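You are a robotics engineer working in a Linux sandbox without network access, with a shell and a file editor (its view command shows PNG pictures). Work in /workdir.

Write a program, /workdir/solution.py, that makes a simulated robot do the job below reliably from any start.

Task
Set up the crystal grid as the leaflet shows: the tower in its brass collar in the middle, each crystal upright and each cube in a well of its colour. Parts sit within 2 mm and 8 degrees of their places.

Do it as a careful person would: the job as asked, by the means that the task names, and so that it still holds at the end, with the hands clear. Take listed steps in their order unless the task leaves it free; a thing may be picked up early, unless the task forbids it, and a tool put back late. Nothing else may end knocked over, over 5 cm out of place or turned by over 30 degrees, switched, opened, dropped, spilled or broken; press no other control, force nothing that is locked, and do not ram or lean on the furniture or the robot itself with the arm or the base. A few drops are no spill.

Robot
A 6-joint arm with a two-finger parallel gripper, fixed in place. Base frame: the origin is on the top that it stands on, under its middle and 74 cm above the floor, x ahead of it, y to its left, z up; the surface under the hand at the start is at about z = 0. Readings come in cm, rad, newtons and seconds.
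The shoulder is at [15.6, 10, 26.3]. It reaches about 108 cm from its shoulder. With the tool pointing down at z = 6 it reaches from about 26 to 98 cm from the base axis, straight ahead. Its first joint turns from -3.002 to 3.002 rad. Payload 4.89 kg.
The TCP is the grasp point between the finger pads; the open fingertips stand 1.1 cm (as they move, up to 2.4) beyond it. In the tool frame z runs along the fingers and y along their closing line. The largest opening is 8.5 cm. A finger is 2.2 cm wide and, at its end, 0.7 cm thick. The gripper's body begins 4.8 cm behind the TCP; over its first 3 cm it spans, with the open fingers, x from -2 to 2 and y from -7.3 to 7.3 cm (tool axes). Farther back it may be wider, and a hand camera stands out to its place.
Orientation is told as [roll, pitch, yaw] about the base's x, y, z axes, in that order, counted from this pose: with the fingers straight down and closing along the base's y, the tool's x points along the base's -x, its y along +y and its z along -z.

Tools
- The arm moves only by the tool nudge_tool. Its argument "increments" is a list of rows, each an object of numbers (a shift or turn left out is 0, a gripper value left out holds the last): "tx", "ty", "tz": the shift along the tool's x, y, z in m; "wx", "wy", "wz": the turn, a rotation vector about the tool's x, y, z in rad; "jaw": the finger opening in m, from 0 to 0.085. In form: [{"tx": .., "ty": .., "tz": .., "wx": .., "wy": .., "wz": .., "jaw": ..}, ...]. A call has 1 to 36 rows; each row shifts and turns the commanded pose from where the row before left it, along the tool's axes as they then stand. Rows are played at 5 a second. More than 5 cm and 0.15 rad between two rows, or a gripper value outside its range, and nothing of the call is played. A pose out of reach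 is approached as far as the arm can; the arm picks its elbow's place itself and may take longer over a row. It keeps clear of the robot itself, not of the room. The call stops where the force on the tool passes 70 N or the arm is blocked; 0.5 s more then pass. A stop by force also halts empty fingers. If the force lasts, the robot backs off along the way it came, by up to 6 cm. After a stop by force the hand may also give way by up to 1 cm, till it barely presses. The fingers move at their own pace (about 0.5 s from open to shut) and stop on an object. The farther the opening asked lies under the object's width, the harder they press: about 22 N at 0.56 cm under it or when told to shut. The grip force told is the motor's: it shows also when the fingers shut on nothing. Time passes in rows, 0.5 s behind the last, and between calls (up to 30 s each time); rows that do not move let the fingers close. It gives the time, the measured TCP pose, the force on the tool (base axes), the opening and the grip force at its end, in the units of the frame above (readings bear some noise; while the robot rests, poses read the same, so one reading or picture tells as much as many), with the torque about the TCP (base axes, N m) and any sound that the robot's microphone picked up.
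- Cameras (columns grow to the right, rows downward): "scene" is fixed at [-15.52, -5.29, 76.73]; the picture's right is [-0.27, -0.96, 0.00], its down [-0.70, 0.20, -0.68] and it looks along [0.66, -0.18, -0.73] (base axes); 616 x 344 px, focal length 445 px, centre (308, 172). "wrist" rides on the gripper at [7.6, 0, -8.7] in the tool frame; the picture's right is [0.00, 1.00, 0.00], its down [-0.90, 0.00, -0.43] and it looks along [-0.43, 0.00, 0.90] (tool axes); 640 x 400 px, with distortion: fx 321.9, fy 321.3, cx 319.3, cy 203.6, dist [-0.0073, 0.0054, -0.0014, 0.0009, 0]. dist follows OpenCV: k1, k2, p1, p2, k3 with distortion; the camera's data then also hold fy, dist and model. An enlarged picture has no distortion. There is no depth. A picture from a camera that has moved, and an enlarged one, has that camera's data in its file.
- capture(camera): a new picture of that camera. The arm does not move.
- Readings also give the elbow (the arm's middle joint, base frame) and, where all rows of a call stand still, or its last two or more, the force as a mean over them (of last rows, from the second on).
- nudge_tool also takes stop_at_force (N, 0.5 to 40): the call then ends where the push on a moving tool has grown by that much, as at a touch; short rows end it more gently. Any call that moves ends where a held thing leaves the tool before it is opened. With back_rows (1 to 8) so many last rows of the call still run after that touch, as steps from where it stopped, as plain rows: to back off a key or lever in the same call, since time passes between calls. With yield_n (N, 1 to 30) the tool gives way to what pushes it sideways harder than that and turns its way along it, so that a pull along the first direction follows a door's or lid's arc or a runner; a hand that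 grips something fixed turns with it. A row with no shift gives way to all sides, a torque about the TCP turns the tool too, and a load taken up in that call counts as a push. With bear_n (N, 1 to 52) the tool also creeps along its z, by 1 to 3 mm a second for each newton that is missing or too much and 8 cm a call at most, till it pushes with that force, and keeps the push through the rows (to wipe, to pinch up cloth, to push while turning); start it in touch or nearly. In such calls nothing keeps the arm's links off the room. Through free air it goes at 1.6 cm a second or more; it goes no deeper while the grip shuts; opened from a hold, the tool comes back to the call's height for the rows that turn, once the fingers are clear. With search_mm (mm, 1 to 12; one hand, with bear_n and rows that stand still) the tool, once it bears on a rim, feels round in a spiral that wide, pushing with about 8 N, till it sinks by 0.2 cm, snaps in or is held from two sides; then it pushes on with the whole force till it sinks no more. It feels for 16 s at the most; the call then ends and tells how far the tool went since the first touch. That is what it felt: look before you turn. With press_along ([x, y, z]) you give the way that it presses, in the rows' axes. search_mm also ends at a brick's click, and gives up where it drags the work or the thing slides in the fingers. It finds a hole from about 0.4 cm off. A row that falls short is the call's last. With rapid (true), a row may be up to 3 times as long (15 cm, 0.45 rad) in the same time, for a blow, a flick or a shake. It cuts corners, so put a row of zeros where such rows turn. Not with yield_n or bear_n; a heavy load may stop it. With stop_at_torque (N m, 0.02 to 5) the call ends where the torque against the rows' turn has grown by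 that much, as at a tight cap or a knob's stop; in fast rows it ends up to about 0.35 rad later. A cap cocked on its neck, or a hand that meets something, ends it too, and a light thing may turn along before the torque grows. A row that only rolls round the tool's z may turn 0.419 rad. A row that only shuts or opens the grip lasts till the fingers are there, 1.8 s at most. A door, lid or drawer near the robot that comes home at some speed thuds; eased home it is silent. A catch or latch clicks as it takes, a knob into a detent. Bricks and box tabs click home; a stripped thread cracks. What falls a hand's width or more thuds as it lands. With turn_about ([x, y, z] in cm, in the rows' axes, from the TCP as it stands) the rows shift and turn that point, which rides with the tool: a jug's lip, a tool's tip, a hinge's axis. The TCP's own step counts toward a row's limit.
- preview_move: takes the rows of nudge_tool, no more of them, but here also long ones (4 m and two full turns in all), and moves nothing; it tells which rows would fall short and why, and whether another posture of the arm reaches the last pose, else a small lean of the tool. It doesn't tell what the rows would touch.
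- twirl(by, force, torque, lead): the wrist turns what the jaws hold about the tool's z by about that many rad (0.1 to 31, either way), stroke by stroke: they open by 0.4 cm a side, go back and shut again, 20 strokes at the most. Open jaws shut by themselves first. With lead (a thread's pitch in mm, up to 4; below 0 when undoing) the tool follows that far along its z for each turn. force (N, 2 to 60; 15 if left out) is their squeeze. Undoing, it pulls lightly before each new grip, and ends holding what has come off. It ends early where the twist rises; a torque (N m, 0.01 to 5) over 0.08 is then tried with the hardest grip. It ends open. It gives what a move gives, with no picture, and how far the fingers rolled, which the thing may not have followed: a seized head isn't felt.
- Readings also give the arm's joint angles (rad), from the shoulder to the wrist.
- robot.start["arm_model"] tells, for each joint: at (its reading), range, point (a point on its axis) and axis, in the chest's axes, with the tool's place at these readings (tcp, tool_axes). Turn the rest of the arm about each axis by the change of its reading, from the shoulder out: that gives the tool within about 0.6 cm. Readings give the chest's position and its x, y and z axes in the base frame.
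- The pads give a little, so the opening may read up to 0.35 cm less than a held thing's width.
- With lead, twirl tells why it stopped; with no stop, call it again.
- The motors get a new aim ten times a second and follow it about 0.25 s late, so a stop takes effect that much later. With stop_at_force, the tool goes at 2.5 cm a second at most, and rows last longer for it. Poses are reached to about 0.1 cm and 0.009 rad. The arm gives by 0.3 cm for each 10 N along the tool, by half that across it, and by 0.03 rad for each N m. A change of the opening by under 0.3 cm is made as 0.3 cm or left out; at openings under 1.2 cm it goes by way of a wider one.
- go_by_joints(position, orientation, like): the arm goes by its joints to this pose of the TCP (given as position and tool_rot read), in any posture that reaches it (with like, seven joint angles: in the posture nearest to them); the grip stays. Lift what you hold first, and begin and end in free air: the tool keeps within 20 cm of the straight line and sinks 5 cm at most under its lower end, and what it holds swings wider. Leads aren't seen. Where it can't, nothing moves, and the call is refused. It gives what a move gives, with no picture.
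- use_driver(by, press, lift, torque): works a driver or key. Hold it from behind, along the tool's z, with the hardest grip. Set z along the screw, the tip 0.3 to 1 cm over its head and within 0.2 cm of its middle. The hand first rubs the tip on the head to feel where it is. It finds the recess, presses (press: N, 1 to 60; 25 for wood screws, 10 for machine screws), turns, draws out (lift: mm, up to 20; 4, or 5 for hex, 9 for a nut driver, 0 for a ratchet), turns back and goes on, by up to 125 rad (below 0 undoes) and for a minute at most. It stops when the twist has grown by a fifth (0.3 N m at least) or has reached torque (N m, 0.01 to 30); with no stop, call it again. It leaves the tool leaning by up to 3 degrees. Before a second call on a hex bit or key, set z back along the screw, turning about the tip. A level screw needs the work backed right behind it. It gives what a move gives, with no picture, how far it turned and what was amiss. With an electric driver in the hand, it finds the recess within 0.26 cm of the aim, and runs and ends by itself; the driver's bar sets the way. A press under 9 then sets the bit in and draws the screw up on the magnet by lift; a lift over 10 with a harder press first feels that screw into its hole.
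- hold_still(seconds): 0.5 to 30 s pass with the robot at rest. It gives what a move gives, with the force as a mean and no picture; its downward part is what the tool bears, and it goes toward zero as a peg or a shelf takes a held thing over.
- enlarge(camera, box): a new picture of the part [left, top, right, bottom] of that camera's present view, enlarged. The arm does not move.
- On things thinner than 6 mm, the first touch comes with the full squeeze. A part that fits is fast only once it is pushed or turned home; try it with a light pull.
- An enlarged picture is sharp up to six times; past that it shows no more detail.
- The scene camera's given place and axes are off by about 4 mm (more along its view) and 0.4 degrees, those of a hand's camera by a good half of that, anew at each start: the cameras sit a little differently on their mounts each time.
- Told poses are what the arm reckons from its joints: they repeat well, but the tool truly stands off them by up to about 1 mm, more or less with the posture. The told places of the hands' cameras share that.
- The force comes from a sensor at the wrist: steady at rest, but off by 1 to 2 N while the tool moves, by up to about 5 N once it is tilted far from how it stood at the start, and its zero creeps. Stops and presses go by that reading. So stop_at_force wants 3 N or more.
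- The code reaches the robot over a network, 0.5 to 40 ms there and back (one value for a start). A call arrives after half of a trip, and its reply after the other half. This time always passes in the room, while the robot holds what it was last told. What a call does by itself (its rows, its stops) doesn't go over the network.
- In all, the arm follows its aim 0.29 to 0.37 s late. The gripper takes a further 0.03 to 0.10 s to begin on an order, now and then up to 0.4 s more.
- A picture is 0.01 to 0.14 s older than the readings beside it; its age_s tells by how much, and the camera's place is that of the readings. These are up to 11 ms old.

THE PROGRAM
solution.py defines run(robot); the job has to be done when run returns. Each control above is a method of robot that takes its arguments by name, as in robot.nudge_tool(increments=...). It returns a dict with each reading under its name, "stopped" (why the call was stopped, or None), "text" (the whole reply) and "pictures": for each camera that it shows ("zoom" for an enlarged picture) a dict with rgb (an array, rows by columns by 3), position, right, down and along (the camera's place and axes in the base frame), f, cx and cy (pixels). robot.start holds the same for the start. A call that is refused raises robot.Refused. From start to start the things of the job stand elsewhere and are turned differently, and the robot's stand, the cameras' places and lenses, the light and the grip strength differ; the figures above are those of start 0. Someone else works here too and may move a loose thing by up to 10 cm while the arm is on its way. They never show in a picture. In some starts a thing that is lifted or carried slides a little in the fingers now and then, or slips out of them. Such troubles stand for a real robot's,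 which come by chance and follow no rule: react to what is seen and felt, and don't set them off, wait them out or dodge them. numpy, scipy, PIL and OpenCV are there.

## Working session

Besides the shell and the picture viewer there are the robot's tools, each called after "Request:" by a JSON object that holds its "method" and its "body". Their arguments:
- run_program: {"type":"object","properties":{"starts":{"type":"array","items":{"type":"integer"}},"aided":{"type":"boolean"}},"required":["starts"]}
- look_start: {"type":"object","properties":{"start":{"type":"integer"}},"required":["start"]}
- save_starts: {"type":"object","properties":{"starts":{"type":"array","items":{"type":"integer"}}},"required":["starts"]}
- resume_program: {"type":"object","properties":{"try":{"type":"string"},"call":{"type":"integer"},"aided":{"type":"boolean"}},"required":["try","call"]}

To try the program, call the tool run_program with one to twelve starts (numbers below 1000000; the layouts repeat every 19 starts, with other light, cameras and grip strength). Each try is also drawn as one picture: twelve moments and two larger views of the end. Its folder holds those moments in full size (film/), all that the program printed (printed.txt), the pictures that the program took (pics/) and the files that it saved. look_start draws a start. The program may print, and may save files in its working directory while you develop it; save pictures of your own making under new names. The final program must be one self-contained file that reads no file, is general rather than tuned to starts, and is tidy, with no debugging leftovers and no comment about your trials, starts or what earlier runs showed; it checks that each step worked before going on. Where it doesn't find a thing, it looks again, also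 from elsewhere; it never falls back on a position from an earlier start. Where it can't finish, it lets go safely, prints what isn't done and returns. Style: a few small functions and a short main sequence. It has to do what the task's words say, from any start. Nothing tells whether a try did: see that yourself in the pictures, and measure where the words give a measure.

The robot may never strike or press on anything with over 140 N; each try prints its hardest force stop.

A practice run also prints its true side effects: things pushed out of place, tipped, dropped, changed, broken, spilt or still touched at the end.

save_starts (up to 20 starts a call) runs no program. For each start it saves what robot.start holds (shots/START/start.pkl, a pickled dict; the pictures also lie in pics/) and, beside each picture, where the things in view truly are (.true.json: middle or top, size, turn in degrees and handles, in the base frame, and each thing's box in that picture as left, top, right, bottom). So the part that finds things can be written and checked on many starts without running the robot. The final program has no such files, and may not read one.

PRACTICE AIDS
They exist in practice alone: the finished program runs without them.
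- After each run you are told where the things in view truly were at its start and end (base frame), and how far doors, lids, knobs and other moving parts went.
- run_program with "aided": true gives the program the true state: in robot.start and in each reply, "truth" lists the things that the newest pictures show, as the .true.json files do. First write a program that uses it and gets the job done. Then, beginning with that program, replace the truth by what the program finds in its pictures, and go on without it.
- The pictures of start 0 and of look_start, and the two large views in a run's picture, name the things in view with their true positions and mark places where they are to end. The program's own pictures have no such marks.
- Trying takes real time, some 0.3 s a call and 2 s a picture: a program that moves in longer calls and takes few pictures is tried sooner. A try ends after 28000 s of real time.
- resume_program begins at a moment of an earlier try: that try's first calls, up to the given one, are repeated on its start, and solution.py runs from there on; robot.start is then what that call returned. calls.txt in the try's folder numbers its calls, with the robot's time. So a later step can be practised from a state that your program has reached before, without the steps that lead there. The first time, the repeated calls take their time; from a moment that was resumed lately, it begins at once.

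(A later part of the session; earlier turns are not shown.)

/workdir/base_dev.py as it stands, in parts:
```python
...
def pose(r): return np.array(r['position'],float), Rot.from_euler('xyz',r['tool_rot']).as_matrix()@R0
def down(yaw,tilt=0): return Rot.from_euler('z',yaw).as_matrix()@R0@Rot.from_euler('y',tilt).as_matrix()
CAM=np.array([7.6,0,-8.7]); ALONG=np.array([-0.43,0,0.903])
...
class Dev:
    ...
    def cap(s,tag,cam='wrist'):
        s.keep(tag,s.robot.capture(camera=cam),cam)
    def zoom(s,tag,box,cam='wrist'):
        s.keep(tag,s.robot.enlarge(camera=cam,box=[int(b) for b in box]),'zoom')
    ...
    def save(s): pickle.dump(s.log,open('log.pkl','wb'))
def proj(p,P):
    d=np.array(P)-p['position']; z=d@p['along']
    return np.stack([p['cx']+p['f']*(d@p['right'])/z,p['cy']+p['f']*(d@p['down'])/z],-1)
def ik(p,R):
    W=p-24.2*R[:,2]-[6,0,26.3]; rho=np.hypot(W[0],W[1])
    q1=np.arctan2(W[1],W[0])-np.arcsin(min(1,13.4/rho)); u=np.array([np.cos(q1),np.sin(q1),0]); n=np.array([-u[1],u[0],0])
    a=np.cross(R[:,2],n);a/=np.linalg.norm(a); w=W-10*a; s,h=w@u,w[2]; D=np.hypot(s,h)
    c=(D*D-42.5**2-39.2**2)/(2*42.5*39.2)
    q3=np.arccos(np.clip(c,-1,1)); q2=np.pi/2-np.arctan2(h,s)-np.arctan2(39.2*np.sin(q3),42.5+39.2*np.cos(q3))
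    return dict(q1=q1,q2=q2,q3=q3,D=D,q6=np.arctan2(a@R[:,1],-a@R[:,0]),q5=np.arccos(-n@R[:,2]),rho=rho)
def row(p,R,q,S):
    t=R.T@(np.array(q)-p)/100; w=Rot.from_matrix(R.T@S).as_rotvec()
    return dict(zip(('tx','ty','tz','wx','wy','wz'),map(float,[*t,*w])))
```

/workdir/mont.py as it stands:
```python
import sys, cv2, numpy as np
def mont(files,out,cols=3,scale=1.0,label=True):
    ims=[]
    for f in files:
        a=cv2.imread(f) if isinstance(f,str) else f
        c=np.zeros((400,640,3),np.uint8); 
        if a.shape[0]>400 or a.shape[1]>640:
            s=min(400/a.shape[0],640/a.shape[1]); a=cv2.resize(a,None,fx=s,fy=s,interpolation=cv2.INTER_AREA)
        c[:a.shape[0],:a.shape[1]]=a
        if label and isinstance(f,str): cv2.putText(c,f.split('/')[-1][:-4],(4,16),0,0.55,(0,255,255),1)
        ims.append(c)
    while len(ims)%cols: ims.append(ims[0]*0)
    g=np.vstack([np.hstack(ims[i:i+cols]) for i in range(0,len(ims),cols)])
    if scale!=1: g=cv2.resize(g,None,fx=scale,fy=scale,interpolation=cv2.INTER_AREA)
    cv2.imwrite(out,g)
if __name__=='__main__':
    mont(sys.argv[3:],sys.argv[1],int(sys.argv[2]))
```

```bash
mkdir -p /workdir/src; cd /workdir; cat > collect1.py <<'E'
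def run(robot):
    d=Dev(robot); rng=np.random.default_rng(int(abs(robot.start['position'][0])*100))
    d.show=lambda *a:None
    d.log.append(dict(tag='scene',pic=robot.start['pictures']['scene'],truth=d.truth))
    d.log.append(dict(tag='wrist0',pic=robot.start['pictures']['wrist'],truth=d.truth))
    T={}
    def learn(tr):
        for t in tr: T[(t['name'],tuple(t['centre']))]=t
    learn(d.truth)
    st=dict(zip('pR',pose(d.r)))
    def yawof(p,R):
        k=ik(p,R); y=np.arctan2(R[1,1],R[0,1])-np.pi/2
        return y+2*np.pi*np.round((k['q1']-k['q6']-y)/2/np.pi)
    def ok(p,R):
        k=ik(p,R); return 17<k['D']<80.5 and k['q1']>-1.8 and abs(k['q6'])<2.8
    cur=[0.,0.]
    cur[0]=yawof(st['p'],st['R'])
    def go(q,yaw,tilt,jaw=None):
        q=np.array(q,float); yaw=yawof(q,down(yaw,tilt)); p=st['p']; top=max(p[2],q[2],15)
        way=[(p,*cur),(np.r_[p[:2],top],*cur),(np.r_[q[:2],top],yaw,tilt),(q,yaw,tilt)]
        P=[(p,down(*cur))]
        for a,b in zip(way,way[1:]):
            n=int(np.ceil(max(np.linalg.norm(b[0]-a[0])/4.8,np.hypot(b[1]-a[1],b[2]-a[2])/0.13)))
            for i in range(1,n+1):
                f=i/n; P.append((a[0]+f*(b[0]-a[0]),down(a[1]+f*(b[1]-a[1]),a[2]+f*(b[2]-a[2]))))
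        rs=[row(*a,*b) for a,b in zip(P,P[1:])] or [dict(tx=0.)]
        if jaw is not None: rs[0]['jaw']=jaw
        for i in range(0,len(rs),36):
            d.r=robot.nudge_tool(increments=rs[i:i+36])
        st['p']=q;cur[:]=yaw,tilt
        m,M=pose(d.r)
        if d.r['stopped'] or np.linalg.norm(m-q)>0.3:
            print('short',q,m,d.r['text']); st['p']=m; 
    def aim(t,dist,tilts,off=0.17,avoid=None,rand=1.0):
        best=None
        for yaw in np.arange(0,6.28,0.2618):
            for tilt in tilts:
                S=down(yaw,tilt); ray=S@Rot.from_euler('y',off).apply(ALONG); p=np.array(t)-ray*dist-S@CAM
                if not ok(p,S) or not ok(np.r_[p[:2],max(p[2],15)],S): continue
                if (Rb.T@(p-c))[1]>8 and p[2]<30: continue
                cost=abs(yawof(p,S)-cur[0])+abs(tilt)*3+rng.random()*rand+(0 if avoid is None else 5*(abs(yawof(p,S)-avoid)<1.2))
                if best is None or cost<best[0]: best=(cost,p,yaw,tilt)
        if best is None: print('no view',t); return False
        go(*best[1:]); return True
    big=[t for t in T.values() if 'grid' in t['name']]
    if not big:
        pts=np.array([t['centre'] for t in T.values()]); m=(pts.min(0)+pts.max(0))/2
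        go([m[0]+4,m[1],30],0,0); d.cap('find'); learn(d.log[-1]['truth']); big=[t for t in T.values() if 'grid' in t['name']]
    b=big[0]; a=np.radians(b['yaw']); Rb=Rot.from_euler('z',a).as_matrix(); c=np.r_[b['centre'][:2],2.7]
    if 'leaflet' in b['name']: c=c-24*Rb[:,1]
    print('plate',c,a)
    q1=ik(c+[0,0,19],down(0))['q1']
    for k,dy in enumerate((-1.6,0,1.6)):
        go(c+[0,0,19],q1+dy,0,0.085); d.zoom('plate',[100,0,540,275]); learn(d.log[-1]['truth'])
    def zoom_at(tag,t,half):
        p,R=pose(d.r); cam=dict(position=p+R@CAM,right=R[:,1],down=R@[-0.903,0,-0.43],along=R@ALONG,f=321.9,cx=319.3,cy=203.6)
        u,v=proj(cam,t['centre']); s=half*321.9/((t['centre']-cam['position'])@cam['along'])
        s=max(s,34)
        if not(0<u<640 and 0<v<400): return
        u=np.clip(u,1.6*s,640-1.6*s);v=np.clip(v,s,400-s)
        d.zoom(tag,[u-1.6*s,v-s,u+1.6*s,v+s]); d.log[-1]['target']=t
    for side in (-1,1):
        t=c+Rb@[side*28,-5,-1.5]
        aim(t,40,(0,0.2),0.2); d.zoom('survey',[0,0,640,400]); learn(d.log[-1]['truth'])
        aim(t,40,(0,0.2),0.2,avoid=cur[0]); d.zoom('survey',[0,0,640,400]); learn(d.log[-1]['truth'])
        mine=[t for t in T.values() if 'grid' not in t['name'] and side*(Rb.T@(t['centre']-c))[0]>0]
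        for t in mine: zoom_at('far',t,6 if 'tower' in t['name'] else 4.5)
        go(st['p'],*cur,jaw=0.04)
        for t in mine:
            if aim(t['centre'],25 if 'tower' in t['name'] else 22,(0,0.2,-0.2),0.05):
                zoom_at('near',t,5 if 'tower' in t['name'] else 3.5)
                if t is mine[0] or t is mine[3]: d.zoom('hover',[0,0,640,400])
        go(np.r_[st['p'][:2],18],*cur,jaw=0.085)
        if side<0: go(c+[0,0,22],cur[0],0)
    d.log.append(dict(tag='all',things=list(T.values()),plate=(c,a)))
    d.save(); print(len(T),len(d.log))
E
cat base_dev.py collect1.py > solution.py
```

```text
(no output)
```

Request:
{"method": "run_program", "body": {"starts": [2,6,11], "aided": true}}

```text
start 2: the program ran to its end; ended at 56 s after 65 calls; force stops 0; side effects: none; picture: runs/005_start2/film.png
truly, at the start (base frame, cm): brass collar middle [19.5, -37.0, 1.7], turned -180.0 degrees; white quartz tower middle [89.9, -33.9, 1.6], turned 94.0 degrees; purple crystal point middle [31.1, -37.8, 3.4], turned -86.0 degrees; pink crystal point middle [26.0, -36.2, 3.4], turned 106.0 degrees; purple crystal point middle [74.3, -34.0, 3.4], turned -177.0 degrees; pink crystal point middle [65.5, -32.3, 3.4], turned 124.0 degrees; purple crystal point middle [82.8, -21.1, 3.4], turned 38.0 degrees; pink crystal point middle [25.4, -25.1, 3.4], turned -155.0 degrees; red stone cube middle [10.7, -29.8, 1.1], turned 100.0 degrees; orange stone cube middle [75.8, -26.0, 2.0], turned -113.0 degrees; yellow stone cube middle [74.9, -21.7, 2.0], turned 140.0 degrees; green stone cube middle [83.4, -25.4, 2.0], turned -172.0 degrees; teal stone cube middle [32.0, -24.6, 2.0], turned -156.0 degrees; blue stone cube middle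 [19.2, -25.8, 2.0], turned 61.0 degrees; crystal grid plate middle [48.5, -34.0, 1.8], turned -180.0 degrees; crystal grid leaflet middle [48.5, -58.0, 13.3], turned -180.0 degrees
truly, at the end (base frame, cm): brass collar middle [19.5, -37.0, 1.7], turned -180.0 degrees; white quartz tower middle [89.9, -33.9, 1.6], turned 94.0 degrees; purple crystal point middle [31.1, -37.8, 3.4], turned -86.0 degrees; pink crystal point middle [26.0, -36.2, 3.4], turned 106.0 degrees; purple crystal point middle [74.3, -34.0, 3.4], turned -177.0 degrees; pink crystal point middle [65.5, -32.3, 3.4], turned 124.0 degrees; purple crystal point middle [82.8, -21.1, 3.4], turned 38.0 degrees; pink crystal point middle [25.4, -25.1, 3.4], turned -155.0 degrees; red stone cube middle [10.7, -29.8, 1.1], turned 100.0 degrees; orange stone cube middle [75.8, -26.0, 2.0], turned -113.0 degrees; yellow stone cube middle [74.9, -21.7, 2.0], turned 140.0 degrees; green stone cube middle [83.4, -25.4, 2.0], turned -172.0 degrees; teal stone cube middle [32.0, -24.6, 2.0], turned -156.0 degrees; blue stone cube middle [19.2, -25.8, 2.0], turned 61.0 degrees; crystal grid plate middle [48.5, -34.0, 1.8], turned -180.0 degrees; crystal grid board middle [48.5, -34.0, 0.5], turned -180.0 degrees
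plate [ 48.5 -34.    2.7] -3.141592653589793
17 42

start 6: the program ran to its end; ended at 66 s after 68 calls; force stops 0; side effects: none; picture: runs/005_start6/film.png
truly, at the start (base frame, cm): brass collar middle [42.0, -25.5, 1.7], turned -90.0 degrees; white quartz tower middle [32.2, 30.1, 5.1], turned 60.0 degrees; purple crystal point middle [42.2, -14.2, 3.4], turned -4.0 degrees; pink crystal point middle [39.9, -20.3, 3.4], turned -62.0 degrees; purple crystal point middle [38.3, 32.8, 3.4], turned -34.0 degrees; pink crystal point middle [39.1, 20.3, 3.4], turned 138.0 degrees; purple crystal point middle [40.3, 26.7, 3.4], turned 106.0 degrees; pink crystal point middle [40.3, -30.5, 3.4], turned 9.0 degrees; red stone cube middle [35.4, -22.7, 2.0], turned -170.0 degrees; yellow stone cube middle [35.9, 42.3, 1.1], turned -22.0 degrees; green stone cube middle [41.9, 38.0, 2.0], turned 88.0 degrees; teal stone cube middle [30.8, -20.4, 2.0], turned -53.0 degrees; blue stone cube middle [23.7, -24.4, 1.1], turned -59.0 degrees
truly, at the end (base frame, cm): brass collar middle [42.0, -25.5, 1.7], turned -90.0 degrees; white quartz tower middle [32.2, 30.1, 5.1], turned 60.0 degrees; purple crystal point middle [42.2, -14.2, 3.4], turned -4.0 degrees; pink crystal point middle [39.9, -20.3, 3.4], turned -62.0 degrees; purple crystal point middle [38.3, 32.8, 3.4], turned -34.0 degrees; pink crystal point middle [39.1, 20.3, 3.4], turned 138.0 degrees; purple crystal point middle [40.3, 26.7, 3.4], turned 106.0 degrees; pink crystal point middle [40.3, -30.5, 3.4], turned 9.0 degrees; red stone cube middle [35.4, -22.7, 2.0], turned -170.0 degrees; green stone cube middle [41.9, 38.0, 2.0], turned 88.0 degrees; teal stone cube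 middle [30.8, -20.4, 2.0], turned -53.0 degrees; blue stone cube middle [23.7, -24.4, 1.1], turned -59.0 degrees; crystal grid plate middle [39.0, 3.5, 1.8], turned -90.0 degrees; crystal grid board middle [39.0, 3.5, 0.5], turned -90.0 degrees
plate [39.   3.5  2.7] -1.5707963267948966
short [ 35.80238616 -25.54059342  31.31711728] [ 36.54 -25.65  31.28] clock: 48.4
position: [36.54, -25.65, 31.28]
tool_rot: [-0.002, -0.005, 2.653]
ft_force: [0.4, -0.2, 0.7]
moment: [0.01, 0.06, 0.0]
grip_width: 8.48
grip_force: 0.0
joint angles: [-1.04, -0.227, 0.0, 2.114, 1.881, 1.573, 2.59]
elbow: [1.82, 8.6, 67.68]
joints allow a turn about the tool's z of: [0.349, -5.585]
chest position: [-0.01, 0.01, 26.3]
chest axes: [[1.0, -0.0001, 0.0], [0.0001, 1.0, 0.0], [0.0, 0.0, 1.0]]
short [ 42.62763839 -13.45929183  15.01397561] [ 42.25 -13.19  15.04] clock: 57.0
position: [42.25, -13.19, 15.04]
tool_rot: [-0.002, 0.0, -2.065]
ft_force: [0.4, 0.4, -0.1]
moment: [-0.04, 0.02, 0.0]
grip_width: 4.09
grip_force: 0.0
joint angles: [-0.703, 0.01, 0.0, 2.414, 2.421, 1.571, 1.361]
elbow: [6.81, 0.21, 68.8]
joints allow a turn about the tool's z of: [1.571, -4.363]
chest position: [-0.01, 0.01, 26.3]
chest axes: [[1.0, 0.0, 0.0], [0.0, 1.0, 0.0], [0.0, 0.0, 1.0]]
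short [ 40.72763839 -29.75929183  15.01397561] [ 41.27 -29.86  15.  ] clock: 59.9
position: [41.27, -29.86, 15.0]
tool_rot: [-0.005, 0.005, -2.067]
ft_force: [0.7, 0.4, -0.1]
moment: [-0.08, 0.1, 0.01]
grip_width: 4.09
grip_force: 0.0
joint angles: [-0.998, 0.185, 0.0, 2.211, 2.388, 1.569, 1.068]
elbow: [10.82, -6.2, 68.11]
joints allow a turn about the tool's z of: [1.92, -4.014]
chest position: [-0.01, 0.01, 26.3]
chest axes: [[1.0, -0.0001, 0.0], [0.0001, 1.0, 0.0], [0.0, 0.0, 1.0]]
short [ 35.82763839 -21.95929183  13.61397561] [ 35.54 -22.13  13.6 ] clock: 61.3
position: [35.54, -22.13, 13.6]
tool_rot: [-0.003, 0.002, -2.066]
ft_force: [0.8, -0.7, 0.2]
moment: [0.1, 0.09, 0.0]
grip_width: 4.09
grip_force: 0.1
joint angles: [-1.014, 0.01, 0.0, 2.47, 2.475, 1.571, 1.052]
elbow: [6.79, -0.02, 68.8]
joints allow a turn about the tool's z of: [1.92, -4.014]
chest position: [-0.01, 0.01, 26.3]
chest axes: [[1.0, 0.0, 0.0], [0.0, 1.0, 0.0], [0.0, 0.0, 1.0]]
short [ 23.92135708 -23.57384975  12.71397561] [ 23.99 -23.9   12.77] clock: 64.6
position: [23.99, -23.9, 12.77]
tool_rot: [-0.005, 0.003, -1.799]
ft_force: [0.5, -0.2, 0.5]
moment: [0.01, 0.07, 0.03]
grip_width: 4.09
grip_force: 0.1
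joint angles: [-1.388, -0.159, 0.0, 2.653, 2.491, 1.574, 0.414]
elbow: [5.49, 6.81, 68.31]
joints allow a turn about the tool's z of: [2.618, -3.316]
chest position: [-0.01, 0.01, 26.3]
chest axes: [[1.0, 0.0, 0.0], [0.0, 1.0, 0.0], [0.0, 0.0, 1.0]]
16 43

start 11: the program ran to its end; ended at 57 s after 65 calls; force stops 0; side effects: none; picture: runs/005_start11/film.png
truly, at the start (base frame, cm): brass collar middle [14.5, -42.0, 1.7], turned -180.0 degrees; white quartz tower middle [73.0, -35.4, 5.1], turned -165.0 degrees; purple crystal point middle [26.5, -38.1, 3.4], turned -14.0 degrees; pink crystal point middle [19.6, -35.9, 3.4], turned -23.0 degrees; purple crystal point middle [75.7, -29.7, 3.4], turned -132.0 degrees; pink crystal point middle [63.5, -36.5, 3.4], turned 102.0 degrees; purple crystal point middle [65.1, -23.1, 1.0], turned -88.0 degrees; pink crystal point middle [13.3, -32.5, 3.4], turned 40.0 degrees; red stone cube middle [16.9, -24.0, 1.1], turned 52.0 degrees; orange stone cube middle [60.0, -29.6, 2.0], turned 171.0 degrees; yellow stone cube middle [78.2, -39.7, 2.0], turned -95.0 degrees; green stone cube middle [80.7, -35.1, 1.6], turned 56.0 degrees; teal stone cube middle [24.2, -26.1, 2.0], turned -95.0 degrees; blue stone cube middle [8.3, -35.4, 2.0], turned 139.0 degrees; crystal grid leaflet middle [43.5, -63.0, 13.3], turned -180.0 degrees; crystal grid plate middle [43.5, -39.0, 1.8], turned -180.0 degrees
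truly, at the end (base frame, cm): brass collar middle [14.5, -42.0, 1.7], turned -180.0 degrees; white quartz tower middle [73.0, -35.4, 5.1], turned -165.0 degrees; purple crystal point middle [26.5, -38.1, 3.4], turned -14.0 degrees; pink crystal point middle [19.6, -35.9, 3.4], turned -23.0 degrees; purple crystal point middle [75.7, -29.7, 3.4], turned -132.0 degrees; pink crystal point middle [63.5, -36.5, 3.4], turned 102.0 degrees; purple crystal point middle [65.1, -23.1, 1.0], turned -88.0 degrees; pink crystal point middle [13.3, -32.5, 3.4], turned 40.0 degrees; red stone cube middle [16.9, -24.0, 1.1], turned 52.0 degrees; orange stone cube middle [60.0, -29.6, 2.0], turned 171.0 degrees; yellow stone cube middle [78.2, -39.7, 2.0], turned -95.0 degrees; green stone cube middle [80.7, -35.1, 1.6], turned 56.0 degrees; teal stone cube middle [24.2, -26.1, 2.0], turned -95.0 degrees; blue stone cube middle [8.3, -35.4, 2.0], turned 139.0 degrees; crystal grid plate middle [43.5, -39.0, 1.8], turned -180.0 degrees; crystal grid board middle [43.5, -39.0, 0.5], turned -180.0 degrees
plate [ 43.5 -39.    2.7] -3.141592653589793
17 42
```

```bash
cd /workdir; ls runs
```

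```text
002_start0
003_start13
004_start11
005_start11
005_start2
005_start6
```

```bash
cd /workdir; python3 - <<'E'
s=open('collect1.py').read()
s=s.replace("""        if d.r['stopped'] or np.linalg.norm(m-q)>0.3:
            print('short',q,m,d.r['text']); st['p']=m; """,
"""        if np.linalg.norm(m-q)>0.15:
            e=np.linalg.norm(m-q); d.r=robot.nudge_tool(increments=[dict(tx=0.)]); m,M=pose(d.r); print('settle %.2f -> %.2f'%(e,np.linalg.norm(m-q)))
        if d.r['stopped'] or np.linalg.norm(m-q)>0.8:
            print('short',q,m,d.r['stopped']); st['p']=m; """)
open('collect1.py','w').write(s)
E
cat base_dev.py collect1.py > solution.py
```

```text
(no output)
```

Request:
{"method": "run_program", "body": {"starts": [0,1,4,5,8,10,12,14,17,18], "aided": true}}

```text
start 0: the program ran to its end; ended at 59 s after 69 calls; force stops 0; side effects: none; picture: runs/006_start0/film.png
truly, at the start (base frame, cm): brass collar middle [24.9, -38.3, 1.7], turned -12.0 degrees; white quartz tower middle [73.5, -30.7, 5.1], turned -58.0 degrees; purple crystal point middle [30.0, -29.3, 3.4], turned 45.0 degrees; pink crystal point middle [17.4, -29.0, 3.4], turned 130.0 degrees; purple crystal point middle [81.9, -29.8, 3.4], turned 14.0 degrees; pink crystal point middle [64.4, -36.1, 3.4], turned 137.0 degrees; purple crystal point middle [72.8, -37.0, 3.4], turned 82.0 degrees; pink crystal point middle [13.5, -36.1, 3.4], turned 145.0 degrees; red stone cube middle [22.1, -29.2, 2.0], turned 159.0 degrees; orange stone cube middle [74.1, -20.1, 1.7], turned -135.0 degrees; yellow stone cube middle [81.1, -24.3, 2.0], turned 51.0 degrees; green stone cube middle [83.5, -35.4, 2.0], turned -40.0 degrees; teal stone cube middle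 [31.7, -21.2, 2.0], turned 73.0 degrees; blue stone cube middle [25.0, -24.2, 2.0], turned -145.0 degrees; crystal grid plate middle [48.5, -34.0, 1.8], turned 180.0 degrees; crystal grid board middle [48.5, -34.0, 0.5], turned 180.0 degrees
truly, at the end (base frame, cm): brass collar middle [24.9, -38.3, 1.7], turned -12.0 degrees; purple crystal point middle [30.0, -29.3, 3.4], turned 45.0 degrees; pink crystal point middle [17.4, -29.0, 3.4], turned 130.0 degrees; purple crystal point middle [81.9, -29.8, 3.4], turned 14.0 degrees; pink crystal point middle [13.5, -36.1, 3.4], turned 145.0 degrees; red stone cube middle [22.1, -29.2, 2.0], turned 159.0 degrees; yellow stone cube middle [81.1, -24.3, 2.0], turned 51.0 degrees; teal stone cube middle [31.7, -21.2, 2.0], turned 73.0 degrees; blue stone cube middle [25.0, -24.2, 2.0], turned -145.0 degrees; crystal grid plate middle [48.5, -34.0, 1.8], turned 180.0 degrees; crystal grid board middle [48.5, -34.0, 0.5], turned 180.0 degrees; crystal grid leaflet middle [48.5, -58.0, 13.3], turned 180.0 degrees
plate [ 48.5 -34.    2.7] 3.141592653589793
settle 0.17 -> 0.11
settle 0.15 -> 0.09
settle 0.18 -> 0.08
settle 0.15 -> 0.14
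16 42

start 1: the program ran to its end; ended at 62 s after 67 calls; force stops 0; side effects: none; picture: runs/006_start1/film.png
truly, at the start (base frame, cm): brass collar middle [19.5, -37.0, 1.7], turned -180.0 degrees; white quartz tower middle [77.5, -37.0, 5.1], turned -180.0 degrees; purple crystal point middle [33.1, -36.8, 3.4], turned 123.0 degrees; pink crystal point middle [23.0, -30.5, 3.4], turned -163.0 degrees; purple crystal point middle [85.7, -32.9, 2.5], turned -170.0 degrees; pink crystal point middle [64.6, -38.2, 3.4], turned 69.0 degrees; purple crystal point middle [64.6, -24.7, 3.4], turned 38.0 degrees; pink crystal point middle [8.9, -37.5, 1.0], turned -82.0 degrees; red stone cube middle [15.7, -26.3, 2.0], turned 84.0 degrees; orange stone cube middle [85.8, -23.9, 1.1], turned -83.0 degrees; yellow stone cube middle [72.0, -37.9, 2.0], turned -179.0 degrees; green stone cube middle [79.0, -24.2, 2.0], turned -167.0 degrees; teal stone cube middle [29.9, -21.5, 2.0], turned 21.0 degrees; blue stone cube middle [24.7, -37.7, 2.0], turned 67.0 degrees; crystal grid leaflet middle [48.5, -58.0, 13.3], turned -180.0 degrees
truly, at the end (base frame, cm): brass collar middle [19.5, -37.0, 1.7], turned -180.0 degrees; white quartz tower middle [77.5, -37.0, 5.1], turned -180.0 degrees; purple crystal point middle [33.1, -36.8, 3.4], turned 123.0 degrees; pink crystal point middle [23.0, -30.5, 3.4], turned -163.0 degrees; purple crystal point middle [85.7, -32.9, 2.5], turned -170.0 degrees; pink crystal point middle [64.6, -38.2, 3.4], turned 69.0 degrees; purple crystal point middle [64.6, -24.7, 3.4], turned 38.0 degrees; red stone cube middle [15.7, -26.3, 2.0], turned 84.0 degrees; orange stone cube middle [85.8, -23.9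, 1.1], turned -83.0 degrees; yellow stone cube middle [72.0, -37.9, 2.0], turned -179.0 degrees; green stone cube middle [79.0, -24.2, 2.0], turned -167.0 degrees; teal stone cube middle [29.9, -21.5, 2.0], turned 21.0 degrees; blue stone cube middle [24.7, -37.7, 2.0], turned 67.0 degrees; crystal grid plate middle [48.5, -34.0, 1.8], turned -180.0 degrees; crystal grid board middle [48.5, -34.0, 0.5], turned -180.0 degrees; crystal grid leaflet middle [48.5, -58.0, 13.3], turned -180.0 degrees
plate [ 48.5 -34.    2.7] -3.141592653589793
settle 0.15 -> 0.15
settle 0.19 -> 0.14
17 42

start 4: the program ran to its end; ended at 52 s after 66 calls; force stops 0; side effects: none; picture: runs/006_start4/film.png
truly, at the start (base frame, cm): brass collar middle [34.7, -18.9, 1.4], turned -137.0 degrees; white quartz tower middle [86.1, 32.5, 5.1], turned 24.0 degrees; purple crystal point middle [48.0, -8.3, 3.4], turned 153.0 degrees; pink crystal point middle [40.5, -13.1, 3.4], turned -33.0 degrees; purple crystal point middle [74.5, 42.9, 3.4], turned 21.0 degrees; pink crystal point middle [72.1, 23.3, 3.4], turned 125.0 degrees; purple crystal point middle [63.4, 33.5, 3.4], turned -136.0 degrees; pink crystal point middle [42.6, -9.2, 3.4], turned -100.0 degrees; red stone cube middle [34.8, -8.8, 2.0], turned -2.0 degrees; orange stone cube middle [77.3, 26.4, 2.0], turned -121.0 degrees; yellow stone cube middle [75.0, 32.5, 2.0], turned -122.0 degrees; green stone cube middle [62.6, 29.3, 2.0], turned -51.0 degrees; teal stone cube middle [40.0, 5.2, 2.0], turned -111.0 degrees; blue stone cube middle [34.8, 0.6, 2.0], turned -100.0 degrees; crystal grid plate middle [58.3, 10.3, 1.8], turned -135.0 degrees; crystal grid board middle [58.3, 10.3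, 0.5], turned -135.0 degrees
truly, at the end (base frame, cm): white quartz tower middle [86.1, 32.5, 5.1], turned 24.0 degrees; purple crystal point middle [48.0, -8.3, 3.4], turned 153.0 degrees; pink crystal point middle [40.5, -13.1, 3.4], turned -33.0 degrees; purple crystal point middle [74.5, 42.9, 3.4], turned 21.0 degrees; pink crystal point middle [72.1, 23.3, 3.4], turned 125.0 degrees; purple crystal point middle [63.4, 33.5, 3.4], turned -136.0 degrees; pink crystal point middle [42.6, -9.2, 3.4], turned -100.0 degrees; red stone cube middle [34.8, -8.8, 2.0], turned -2.0 degrees; orange stone cube middle [77.3, 26.4, 2.0], turned -121.0 degrees; yellow stone cube middle [75.0, 32.5, 2.0], turned -122.0 degrees; green stone cube middle [62.6, 29.3, 2.0], turned -51.0 degrees; teal stone cube middle [40.0, 5.2, 2.0], turned -111.0 degrees; blue stone cube middle [34.8, 0.6, 2.0], turned -100.0 degrees; crystal grid plate middle [58.3, 10.3, 1.8], turned -135.0 degrees; crystal grid board middle [58.3, 10.3, 0.5], turned -135.0 degrees; crystal grid leaflet middle [75.2, -7.3, 13.3], turned -135.0 degrees
plate [58.3 10.3  2.7] -2.356194490192345
settle 0.18 -> 0.14
16 42

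start 5: the program ran to its end; ended at 62 s after 66 calls; force stops 0; side effects: none; picture: runs/006_start5/film.png
truly, at the start (base frame, cm): brass collar middle [19.5, -37.0, 1.7], turned -180.0 degrees; white quartz tower middle [73.1, -37.3, 5.1], turned 154.0 degrees; purple crystal point middle [31.4, -35.3, 3.4], turned -15.0 degrees; purple crystal point middle [81.5, -17.9, 1.0], turned 0.0 degrees; pink crystal point middle [65.0, -34.8, 3.4], turned 179.0 degrees; purple crystal point middle [72.5, -29.0, 3.4], turned 123.0 degrees; pink crystal point middle [9.5, -30.5, 1.0], turned 113.0 degrees; red stone cube middle [25.9, -37.4, 2.0], turned -142.0 degrees; orange stone cube middle [64.6, -21.7, 2.0], turned -164.0 degrees; yellow stone cube middle [78.3, -37.6, 2.0], turned -111.0 degrees; green stone cube middle [82.8, -35.4, 2.0], turned 39.0 degrees; crystal grid plate middle [48.5, -34.0, 1.8], turned -180.0 degrees; crystal grid board middle [48.5, -34.0, 0.5], turned -180.0 degrees
truly, at the end (base frame, cm): brass collar middle [19.5, -37.0, 1.7], turned -180.0 degrees; white quartz tower middle [73.1, -37.3, 5.1], turned 154.0 degrees; purple crystal point middle [31.4, -35.3, 3.4], turned -15.0 degrees; pink crystal point middle [18.2, -26.5, 3.4], turned 89.0 degrees; purple crystal point middle [81.5, -17.9, 1.0], turned 0.0 degrees; pink crystal point middle [65.0, -34.8, 3.4], turned 179.0 degrees; purple crystal point middle [72.5, -29.0, 3.4], turned 123.0 degrees; pink crystal point middle [9.5, -30.5, 1.0], turned 113.0 degrees; red stone cube middle [25.9, -37.4, 2.0], turned -142.0 degrees; orange stone cube middle [64.6, -21.7, 2.0], turned -164.0 degrees; yellow stone cube middle [78.3, -37.6, 2.0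], turned -111.0 degrees; green stone cube middle [82.8, -35.4, 2.0], turned 39.0 degrees; teal stone cube middle [30.7, -20.1, 1.7], turned 137.0 degrees; blue stone cube middle [20.4, -21.5, 2.0], turned 71.0 degrees; crystal grid plate middle [48.5, -34.0, 1.8], turned -180.0 degrees; crystal grid board middle [48.5, -34.0, 0.5], turned -180.0 degrees
plate [ 48.5 -34.    2.7] -3.141592653589793
settle 0.15 -> 0.13
17 42

start 8: the program ran to its end; ended at 60 s after 70 calls; force stops 0; side effects: none; picture: runs/006_start8/film.png
truly, at the start (base frame, cm): brass collar middle [18.5, -43.1, 1.7], turned 134.0 degrees; white quartz tower middle [72.5, -42.0, 5.1], turned -180.0 degrees; purple crystal point middle [25.4, -31.4, 3.4], turned 95.0 degrees; pink crystal point middle [18.0, -35.5, 3.4], turned -163.0 degrees; purple crystal point middle [70.3, -33.1, 3.4], turned 160.0 degrees; pink crystal point middle [63.2, -41.8, 3.4], turned -9.0 degrees; purple crystal point middle [72.4, -22.9, 1.0], turned -172.0 degrees; pink crystal point middle [9.0, -39.4, 3.4], turned -177.0 degrees; red stone cube middle [9.6, -34.0, 2.0], turned 26.0 degrees; orange stone cube middle [60.4, -26.8, 2.0], turned 85.0 degrees; yellow stone cube middle [78.8, -37.9, 2.0], turned 25.0 degrees; green stone cube middle [77.3, -30.3, 2.0], turned 23.0 degrees; teal stone cube middle [22.7, -26.6, 2.0], turned -116.0 degrees; blue stone cube middle [14.6, -26.1, 2.0], turned -169.0 degrees; crystal grid plate middle [43.5, -39.0, 1.8], turned -180.0 degrees; crystal grid board middle [43.5, -39.0, 0.5], turned -180.0 degrees
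truly, at the end (base frame, cm): brass collar middle [18.5, -43.1, 1.7], turned 134.0 degrees; purple crystal point middle [25.4, -31.4, 3.4], turned 95.0 degrees; pink crystal point middle [18.0, -35.5, 3.4], turned -163.0 degrees; purple crystal point middle [72.4, -22.9, 1.0], turned -172.0 degrees; pink crystal point middle [9.0, -39.4, 3.4], turned -177.0 degrees; red stone cube middle [9.6, -34.0, 2.0], turned 26.0 degrees; orange stone cube middle [60.4, -26.8, 2.0], turned 85.0 degrees; teal stone cube middle [22.7, -26.6, 2.0], turned -116.0 degrees; blue stone cube middle [14.6, -26.1, 2.0], turned -169.0 degrees; crystal grid plate middle [43.5, -39.0, 1.8], turned -180.0 degrees; crystal grid board middle [43.5, -39.0, 0.5], turned -180.0 degrees
plate [ 43.5 -39.    2.7] -3.141592653589793
settle 0.16 -> 0.12
settle 0.20 -> 0.15
settle 0.17 -> 0.16
settle 0.16 -> 0.14
settle 0.19 -> 0.14
16 42

start 10: the program ran to its end; ended at 56 s after 65 calls; force stops 0; side effects: none; picture: runs/006_start10/film.png
truly, at the start (base frame, cm): brass collar middle [36.3, -21.7, 1.7], turned -106.0 degrees; white quartz tower middle [58.6, 19.4, 5.1], turned -53.0 degrees; purple crystal point middle [42.2, -17.0, 3.4], turned -133.0 degrees; pink crystal point middle [21.6, -30.6, 1.0], turned -30.0 degrees; purple crystal point middle [68.7, 17.0, 3.4], turned 148.0 degrees; pink crystal point middle [60.5, 13.1, 3.4], turned 140.0 degrees; purple crystal point middle [77.0, 18.9, 3.4], turned -78.0 degrees; pink crystal point middle [26.6, -20.9, 3.4], turned -80.0 degrees; red stone cube middle [22.8, -18.5, 2.0], turned -155.0 degrees; orange stone cube middle [56.3, 14.4, 2.0], turned -144.0 degrees; yellow stone cube middle [62.6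, 23.1, 2.0], turned -137.0 degrees; green stone cube middle [68.7, 24.9, 2.0], turned 83.0 degrees; teal stone cube middle [33.0, -8.9, 2.0], turned -111.0 degrees; blue stone cube middle [27.7, -13.6, 2.0], turned -100.0 degrees; crystal grid plate middle [51.3, -3.9, 1.8], turned -135.0 degrees; crystal grid board middle [51.3, -3.9, 0.5], turned -135.0 degrees
truly, at the end (base frame, cm): brass collar middle [36.3, -21.7, 1.7], turned -106.0 degrees; white quartz tower middle [58.6, 19.4, 5.1], turned -53.0 degrees; purple crystal point middle [42.2, -17.0, 3.4], turned -133.0 degrees; pink crystal point middle [21.6, -30.6, 1.0], turned -30.0 degrees; purple crystal point middle [68.7, 17.0, 3.4], turned 148.0 degrees; pink crystal point middle [60.5, 13.1, 3.4], turned 140.0 degrees; purple crystal point middle [77.0, 18.9, 3.4], turned -78.0 degrees; pink crystal point middle [26.6, -20.9, 3.4], turned -80.0 degrees; red stone cube middle [22.8, -18.5, 2.0], turned -155.0 degrees; orange stone cube middle [56.3, 14.4, 2.0], turned -144.0 degrees; teal stone cube middle [33.0, -8.9, 2.0], turned -111.0 degrees; blue stone cube middle [27.7, -13.6, 2.0], turned -100.0 degrees; crystal grid plate middle [51.3, -3.9, 1.8], turned -135.0 degrees; crystal grid board middle [51.3, -3.9, 0.5], turned -135.0 degrees; crystal grid leaflet middle [68.2, -20.8, 13.3], turned -135.0 degrees
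plate [51.3 -3.9  2.7] -2.356194490192345
16 42

start 12: the program ran to its end; ended at 55 s after 65 calls; force stops 0; side effects: none; picture: runs/006_start12/film.png
truly, at the start (base frame, cm): brass collar middle [21.5, -36.7, 1.7], turned -62.0 degrees; white quartz tower middle [77.5, -37.0, 5.1], turned 180.0 degrees; purple crystal point middle [29.4, -32.6, 3.4], turned -142.0 degrees; pink crystal point middle [13.7, -38.0, 3.4], turned -41.0 degrees; purple crystal point middle [80.5, -30.5, 3.4], turned -146.0 degrees; pink crystal point middle [68.8, -31.4, 3.4], turned -113.0 degrees; purple crystal point middle [72.8, -37.1, 3.4], turned 13.0 degrees; pink crystal point middle [22.3, -30.2, 3.4], turned -101.0 degrees; red stone cube middle [16.2, -28.1, 2.0], turned -167.0 degrees; orange stone cube middle [76.9, -23.0, 2.0], turned -129.0 degrees; yellow stone cube middle [83.4, -35.4, 2.0], turned 16.0 degrees; green stone cube middle [82.5, -24.7, 2.0], turned -113.0 degrees; teal stone cube middle [29.9, -22.3, 2.0], turned -51.0 degrees; blue stone cube middle [11.3, -28.6, 1.6], turned 136.0 degrees; crystal grid leaflet middle [48.5, -58.0, 13.3], turned 180.0 degrees; crystal grid plate middle [48.5, -34.0, 1.8], turned 180.0 degrees
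truly, at the end (base frame, cm): brass collar middle [21.5, -36.7, 1.7], turned -62.0 degrees; white quartz tower middle [77.5, -37.0, 5.1], turned 180.0 degrees; purple crystal point middle [29.4, -32.6, 3.4], turned -142.0 degrees; pink crystal point middle [13.7, -38.0, 3.4], turned -41.0 degrees; purple crystal point middle [80.5, -30.5, 3.4], turned -146.0 degrees; pink crystal point middle [68.8, -31.4, 3.4], turned -113.0 degrees; purple crystal point middle [72.8, -37.1, 3.4], turned 13.0 degrees; pink crystal point middle [22.3, -30.2, 3.4], turned -101.0 degrees; red stone cube middle [16.2, -28.1, 2.0], turned -167.0 degrees; orange stone cube middle [76.9, -23.0, 2.0], turned -129.0 degrees; yellow stone cube middle [83.4, -35.4, 2.0], turned 16.0 degrees; green stone cube middle [82.5, -24.7, 2.0], turned -113.0 degrees; teal stone cube middle [29.9, -22.3, 2.0], turned -51.0 degrees; blue stone cube middle [11.3, -28.6, 1.6], turned 136.0 degrees; crystal grid plate middle [48.5, -34.0, 1.8], turned 180.0 degrees; crystal grid board middle [48.5, -34.0, 0.5], turned 180.0 degrees
plate [ 48.5 -34.    2.7] 3.141592653589793
17 42

start 14: the program ran to its end; ended at 57 s after 66 calls; force stops 0; side effects: none; picture: runs/006_start14/film.png
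truly, at the start (base frame, cm): brass collar middle [9.3, -41.9, 1.7], turned 97.0 degrees; white quartz tower middle [66.8, -35.0, 5.1], turned 84.0 degrees; purple crystal point middle [27.2, -42.5, 3.4], turned -11.0 degrees; pink crystal point middle [21.6, -27.1, 3.4], turned -81.0 degrees; purple crystal point middle [83.0, -31.5, 1.0], turned 179.0 degrees; pink crystal point middle [61.0, -44.8, 3.4], turned 116.0 degrees; purple crystal point middle [65.9, -42.5, 3.4], turned -87.0 degrees; pink crystal point middle [8.3, -33.5, 3.4], turned 32.0 degrees; red stone cube middle [25.9, -28.6, 2.0], turned -134.0 degrees; orange stone cube middle [60.0, -29.6, 2.0], turned 171.0 degrees; yellow stone cube middle [73.7, -40.9, 2.0], turned 180.0 degrees; green stone cube middle [76.0, -31.4, 2.0], turned -51.0 degrees; teal stone cube middle [16.9, -30.2, 2.0], turned -79.0 degrees; blue stone cube middle [16.6, -42.7, 2.0], turned 95.0 degrees; crystal grid plate middle [43.5, -39.0, 1.8], turned -180.0 degrees; crystal grid board middle [43.5, -39.0, 0.5], turned -180.0 degrees
truly, at the end (base frame, cm): brass collar middle [9.3, -41.9, 1.7], turned 97.0 degrees; white quartz tower middle [66.8, -35.0, 5.1], turned 84.0 degrees; purple crystal point middle [27.2, -42.5, 3.4], turned -11.0 degrees; pink crystal point middle [21.6, -27.1, 3.4], turned -81.0 degrees; purple crystal point middle [83.0, -31.5, 1.0], turned 179.0 degrees; pink crystal point middle [61.0, -44.8, 3.4], turned 116.0 degrees; purple crystal point middle [65.9, -42.5, 3.4], turned -87.0 degrees; pink crystal point middle [8.3, -33.5, 3.4], turned 32.0 degrees; red stone cube middle [25.9, -28.6, 2.0], turned -134.0 degrees; orange stone cube middle [60.0, -29.6, 2.0], turned 171.0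 degrees; yellow stone cube middle [73.7, -40.9, 2.0], turned 180.0 degrees; green stone cube middle [76.0, -31.4, 2.0], turned -51.0 degrees; teal stone cube middle [16.9, -30.2, 2.0], turned -79.0 degrees; blue stone cube middle [16.6, -42.7, 2.0], turned 95.0 degrees; crystal grid plate middle [43.5, -39.0, 1.8], turned -180.0 degrees; crystal grid board middle [43.5, -39.0, 0.5], turned -180.0 degrees
plate [ 43.5 -39.    2.7] -3.141592653589793
settle 0.15 -> 0.14
16 42

start 17: the program ran to its end; ended at 55 s after 66 calls; force stops 0; side effects: none; picture: runs/006_start17/film.png
truly, at the start (base frame, cm): brass collar middle [19.5, -37.0, 1.7], turned 180.0 degrees; white quartz tower middle [82.1, -36.7, 5.1], turned -17.0 degrees; purple crystal point middle [28.2, -37.6, 3.4], turned -127.0 degrees; pink crystal point middle [25.6, -30.2, 3.4], turned 111.0 degrees; purple crystal point middle [83.7, -21.7, 3.4], turned 104.0 degrees; pink crystal point middle [69.6, -35.7, 3.4], turned -76.0 degrees; purple crystal point middle [78.8, -27.7, 3.4], turned 138.0 degrees; pink crystal point middle [14.0, -30.5, 3.4], turned -18.0 degrees; red stone cube middle [9.9, -35.7, 1.1], turned 61.0 degrees; orange stone cube middle [67.8, -23.4, 2.0], turned 143.0 degrees; yellow stone cube middle [72.0, -24.2, 2.0], turned -178.0 degrees; green stone cube middle [87.1, -29.6, 1.1], turned 161.0 degrees; teal stone cube middle [30.1, -21.1, 2.0], turned -44.0 degrees; blue stone cube middle [21.0, -30.4, 2.0], turned -107.0 degrees; crystal grid leaflet middle [48.5, -58.0, 13.3], turned 180.0 degrees; crystal grid plate middle [48.5, -34.0, 1.8], turned 180.0 degrees
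truly, at the end (base frame, cm): brass collar middle [19.5, -37.0, 1.7], turned 180.0 degrees; white quartz tower middle [82.1, -36.7, 5.1], turned -17.0 degrees; purple crystal point middle [28.2, -37.6, 3.4], turned -127.0 degrees; pink crystal point middle [25.6, -30.2, 3.4], turned 111.0 degrees; purple crystal point middle [83.7, -21.7, 3.4], turned 104.0 degrees; pink crystal point middle [69.6, -35.7, 3.4], turned -76.0 degrees; purple crystal point middle [78.8, -27.7, 3.4], turned 138.0 degrees; pink crystal point middle [14.0, -30.5, 3.4], turned -18.0 degrees; red stone cube middle [9.9, -35.7, 1.1], turned 61.0 degrees; orange stone cube middle [67.8, -23.4, 2.0], turned 143.0 degrees; yellow stone cube middle [72.0, -24.2, 2.0], turned -178.0 degrees; green stone cube middle [87.1, -29.6, 1.1], turned 161.0 degrees; teal stone cube middle [30.1, -21.1, 2.0], turned -44.0 degrees; blue stone cube middle [21.0, -30.4, 2.0], turned -107.0 degrees; crystal grid plate middle [48.5, -34.0, 1.8], turned 180.0 degrees; crystal grid board middle [48.5, -34.0, 0.5], turned 180.0 degrees
plate [ 48.5 -34.    2.7] 3.141592653589793
settle 0.15 -> 0.14
17 42

start 18: the program ran to its end; ended at 58 s after 66 calls; force stops 8, the hardest at 107 N; side effects: none; picture: runs/006_start18/film.png
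truly, at the start (base frame, cm): brass collar middle [54.8, 4.6, 1.7], turned -45.0 degrees; white quartz tower middle [16.0, 42.0, 5.1], turned -23.0 degrees; purple crystal point middle [49.5, 13.6, 3.4], turned -165.0 degrees; pink crystal point middle [46.3, 0.6, 3.4], turned 160.0 degrees; purple crystal point middle [9.8, 38.0, 3.4], turned -105.0 degrees; pink crystal point middle [19.0, 32.0, 3.4], turned 31.0 degrees; purple crystal point middle [6.8, 50.2, 2.5], turned 150.0 degrees; pink crystal point middle [53.4, -6.4, 3.4], turned 18.0 degrees; red stone cube middle [42.7, -2.4, 2.0], turned 52.0 degrees; orange stone cube middle [-0.6, 42.6, 1.6], turned -92.0 degrees; yellow stone cube middle [9.0, 43.9, 2.0], turned 131.0 degrees; green stone cube middle [3.4, 34.4, 2.0], turned -153.0 degrees; teal stone cube middle [61.8, -2.2, 1.1], turned -45.0 degrees; blue stone cube middle [38.9, 0.0, 2.0], turned -159.0 degrees; crystal grid leaflet middle [49.1, 39.9, 13.3], turned -45.0 degrees; crystal grid plate middle [32.2, 23.0, 1.8], turned -45.0 degrees
truly, at the end (base frame, cm): brass collar middle [54.8, 4.6, 1.7], turned -45.0 degrees; white quartz tower middle [16.0, 42.0, 5.1], turned -23.0 degrees; purple crystal point middle [49.5, 13.6, 3.4], turned -165.0 degrees; pink crystal point middle [46.3, 0.6, 3.4], turned 160.0 degrees; purple crystal point middle [9.8, 38.0, 3.4], turned -105.0 degrees; pink crystal point middle [19.0, 32.0, 3.4], turned 31.0 degrees; purple crystal point middle [6.8, 50.2, 2.5], turned 150.0 degrees; pink crystal point middle [53.4, -6.4, 3.4], turned 19.0 degrees; red stone cube middle [42.7, -2.4, 2.0], turned 52.0 degrees; orange stone cube middle [-0.6, 42.6, 1.6], turned -92.0 degrees; yellow stone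 cube middle [9.0, 43.9, 2.0], turned 131.0 degrees; green stone cube middle [3.4, 34.4, 2.0], turned -153.0 degrees; teal stone cube middle [61.8, -2.2, 1.1], turned -45.0 degrees; blue stone cube middle [38.9, 0.0, 2.0], turned -159.0 degrees; crystal grid leaflet middle [26.8, 61.8, 13.7], turned -51.0 degrees; crystal grid plate middle [32.2, 23.0, 1.8], turned -45.0 degrees
plate [32.12943725 22.92943725  2.7       ] -0.7853981633974483
settle 17.95 -> 17.97
short [ 9.33357859 37.18260209 31.31711728] [24.59 27.68 31.32] None
settle 18.31 -> 18.31
short [10.80520262 39.73156572 31.31711728] [24.59 27.68 31.33] None
settle 21.59 -> 21.58
short [18.00828555 42.00001475 19.4840632 ] [38.43 35.04 19.52] None
settle 32.47 -> 32.47
short [10.62614618 38.22137225 15.01397561] [39.32 52.55 20.1 ] None
settle 40.66 -> 40.76
short [19.85529129 32.00000628 15.01397561] [19.47 72.55 19.1 ] None
settle 29.01 -> 29.10
short [ 7.62614618 50.42137225 14.11397561] [ 9.36 79.15 18.42] None
settle 38.05 -> 38.04
short [ 0.22614618 42.82137225 13.21397561] [ 9.17 79.45 18.25] None
settle 35.87 -> 35.74
short [ 9.82614618 44.12137225 13.61397561] [ 8.76 79.57 18.07] None
settle 45.60 -> 45.48
short [ 4.22614618 34.62137225 13.61397561] [ 8.51 79.69 17.98] None
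settle 0.65 -> 0.65
settle 60.39 -> 60.33
short [32.12943725 22.92943725 24.7       ] [ 6.99 77.77 24.58] None
settle 89.56 -> 89.55
short [49.86453826 -1.87671535 31.31711728] [ 4.57 75.37 31.46] None
settle 66.20 -> 66.23
short [47.35229318 -2.20746886 31.31711728] [-3.21 40.5  28.94] None
settle 69.74 -> 69.75
short [55.53454606  5.8722783  13.25238948] [-2.97 40.46 28.92] None
settle 60.40 -> 60.40
short [49.07235617 12.85929497 15.01397561] [-2.86 40.38 28.93] None
settle 65.10 -> 65.10
short [46.07863685 -0.22614862 15.01397561] [-2.86 40.38 28.93] None
settle 74.84 -> 74.84
short [53.17863685 -7.22614862 15.01397561] [-2.86 40.38 28.93] None
settle 64.92 -> 64.92
short [42.70000314 -3.25529129 13.61397561] [-2.86 40.38 28.93] None
settle 79.73 -> 79.73
short [62.02136921 -3.02614699 12.71397561] [-2.86 40.38 28.93] None
settle 60.79 -> 60.79
short [39.12136921 -0.82614699 13.61397561] [-2.86 40.38 28.93] None
settle 0.74 -> 0.74
18 22
```

```bash
cd /workdir; python3 -c "
import pickle,cv2,glob
from mont import mont
im=[]
for f in sorted(glob.glob('runs/00[56]*/log.pkl')):
    L=pickle.load(open(f,'rb'))
    s=[l['pic']['rgb'][...,::-1].copy() for l in L if l['tag']=='survey']
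    im+=[s[0],s[3]]
mont(im[:24],'view/m1.png',4,0.75)
"
```

```text
(no output)
```

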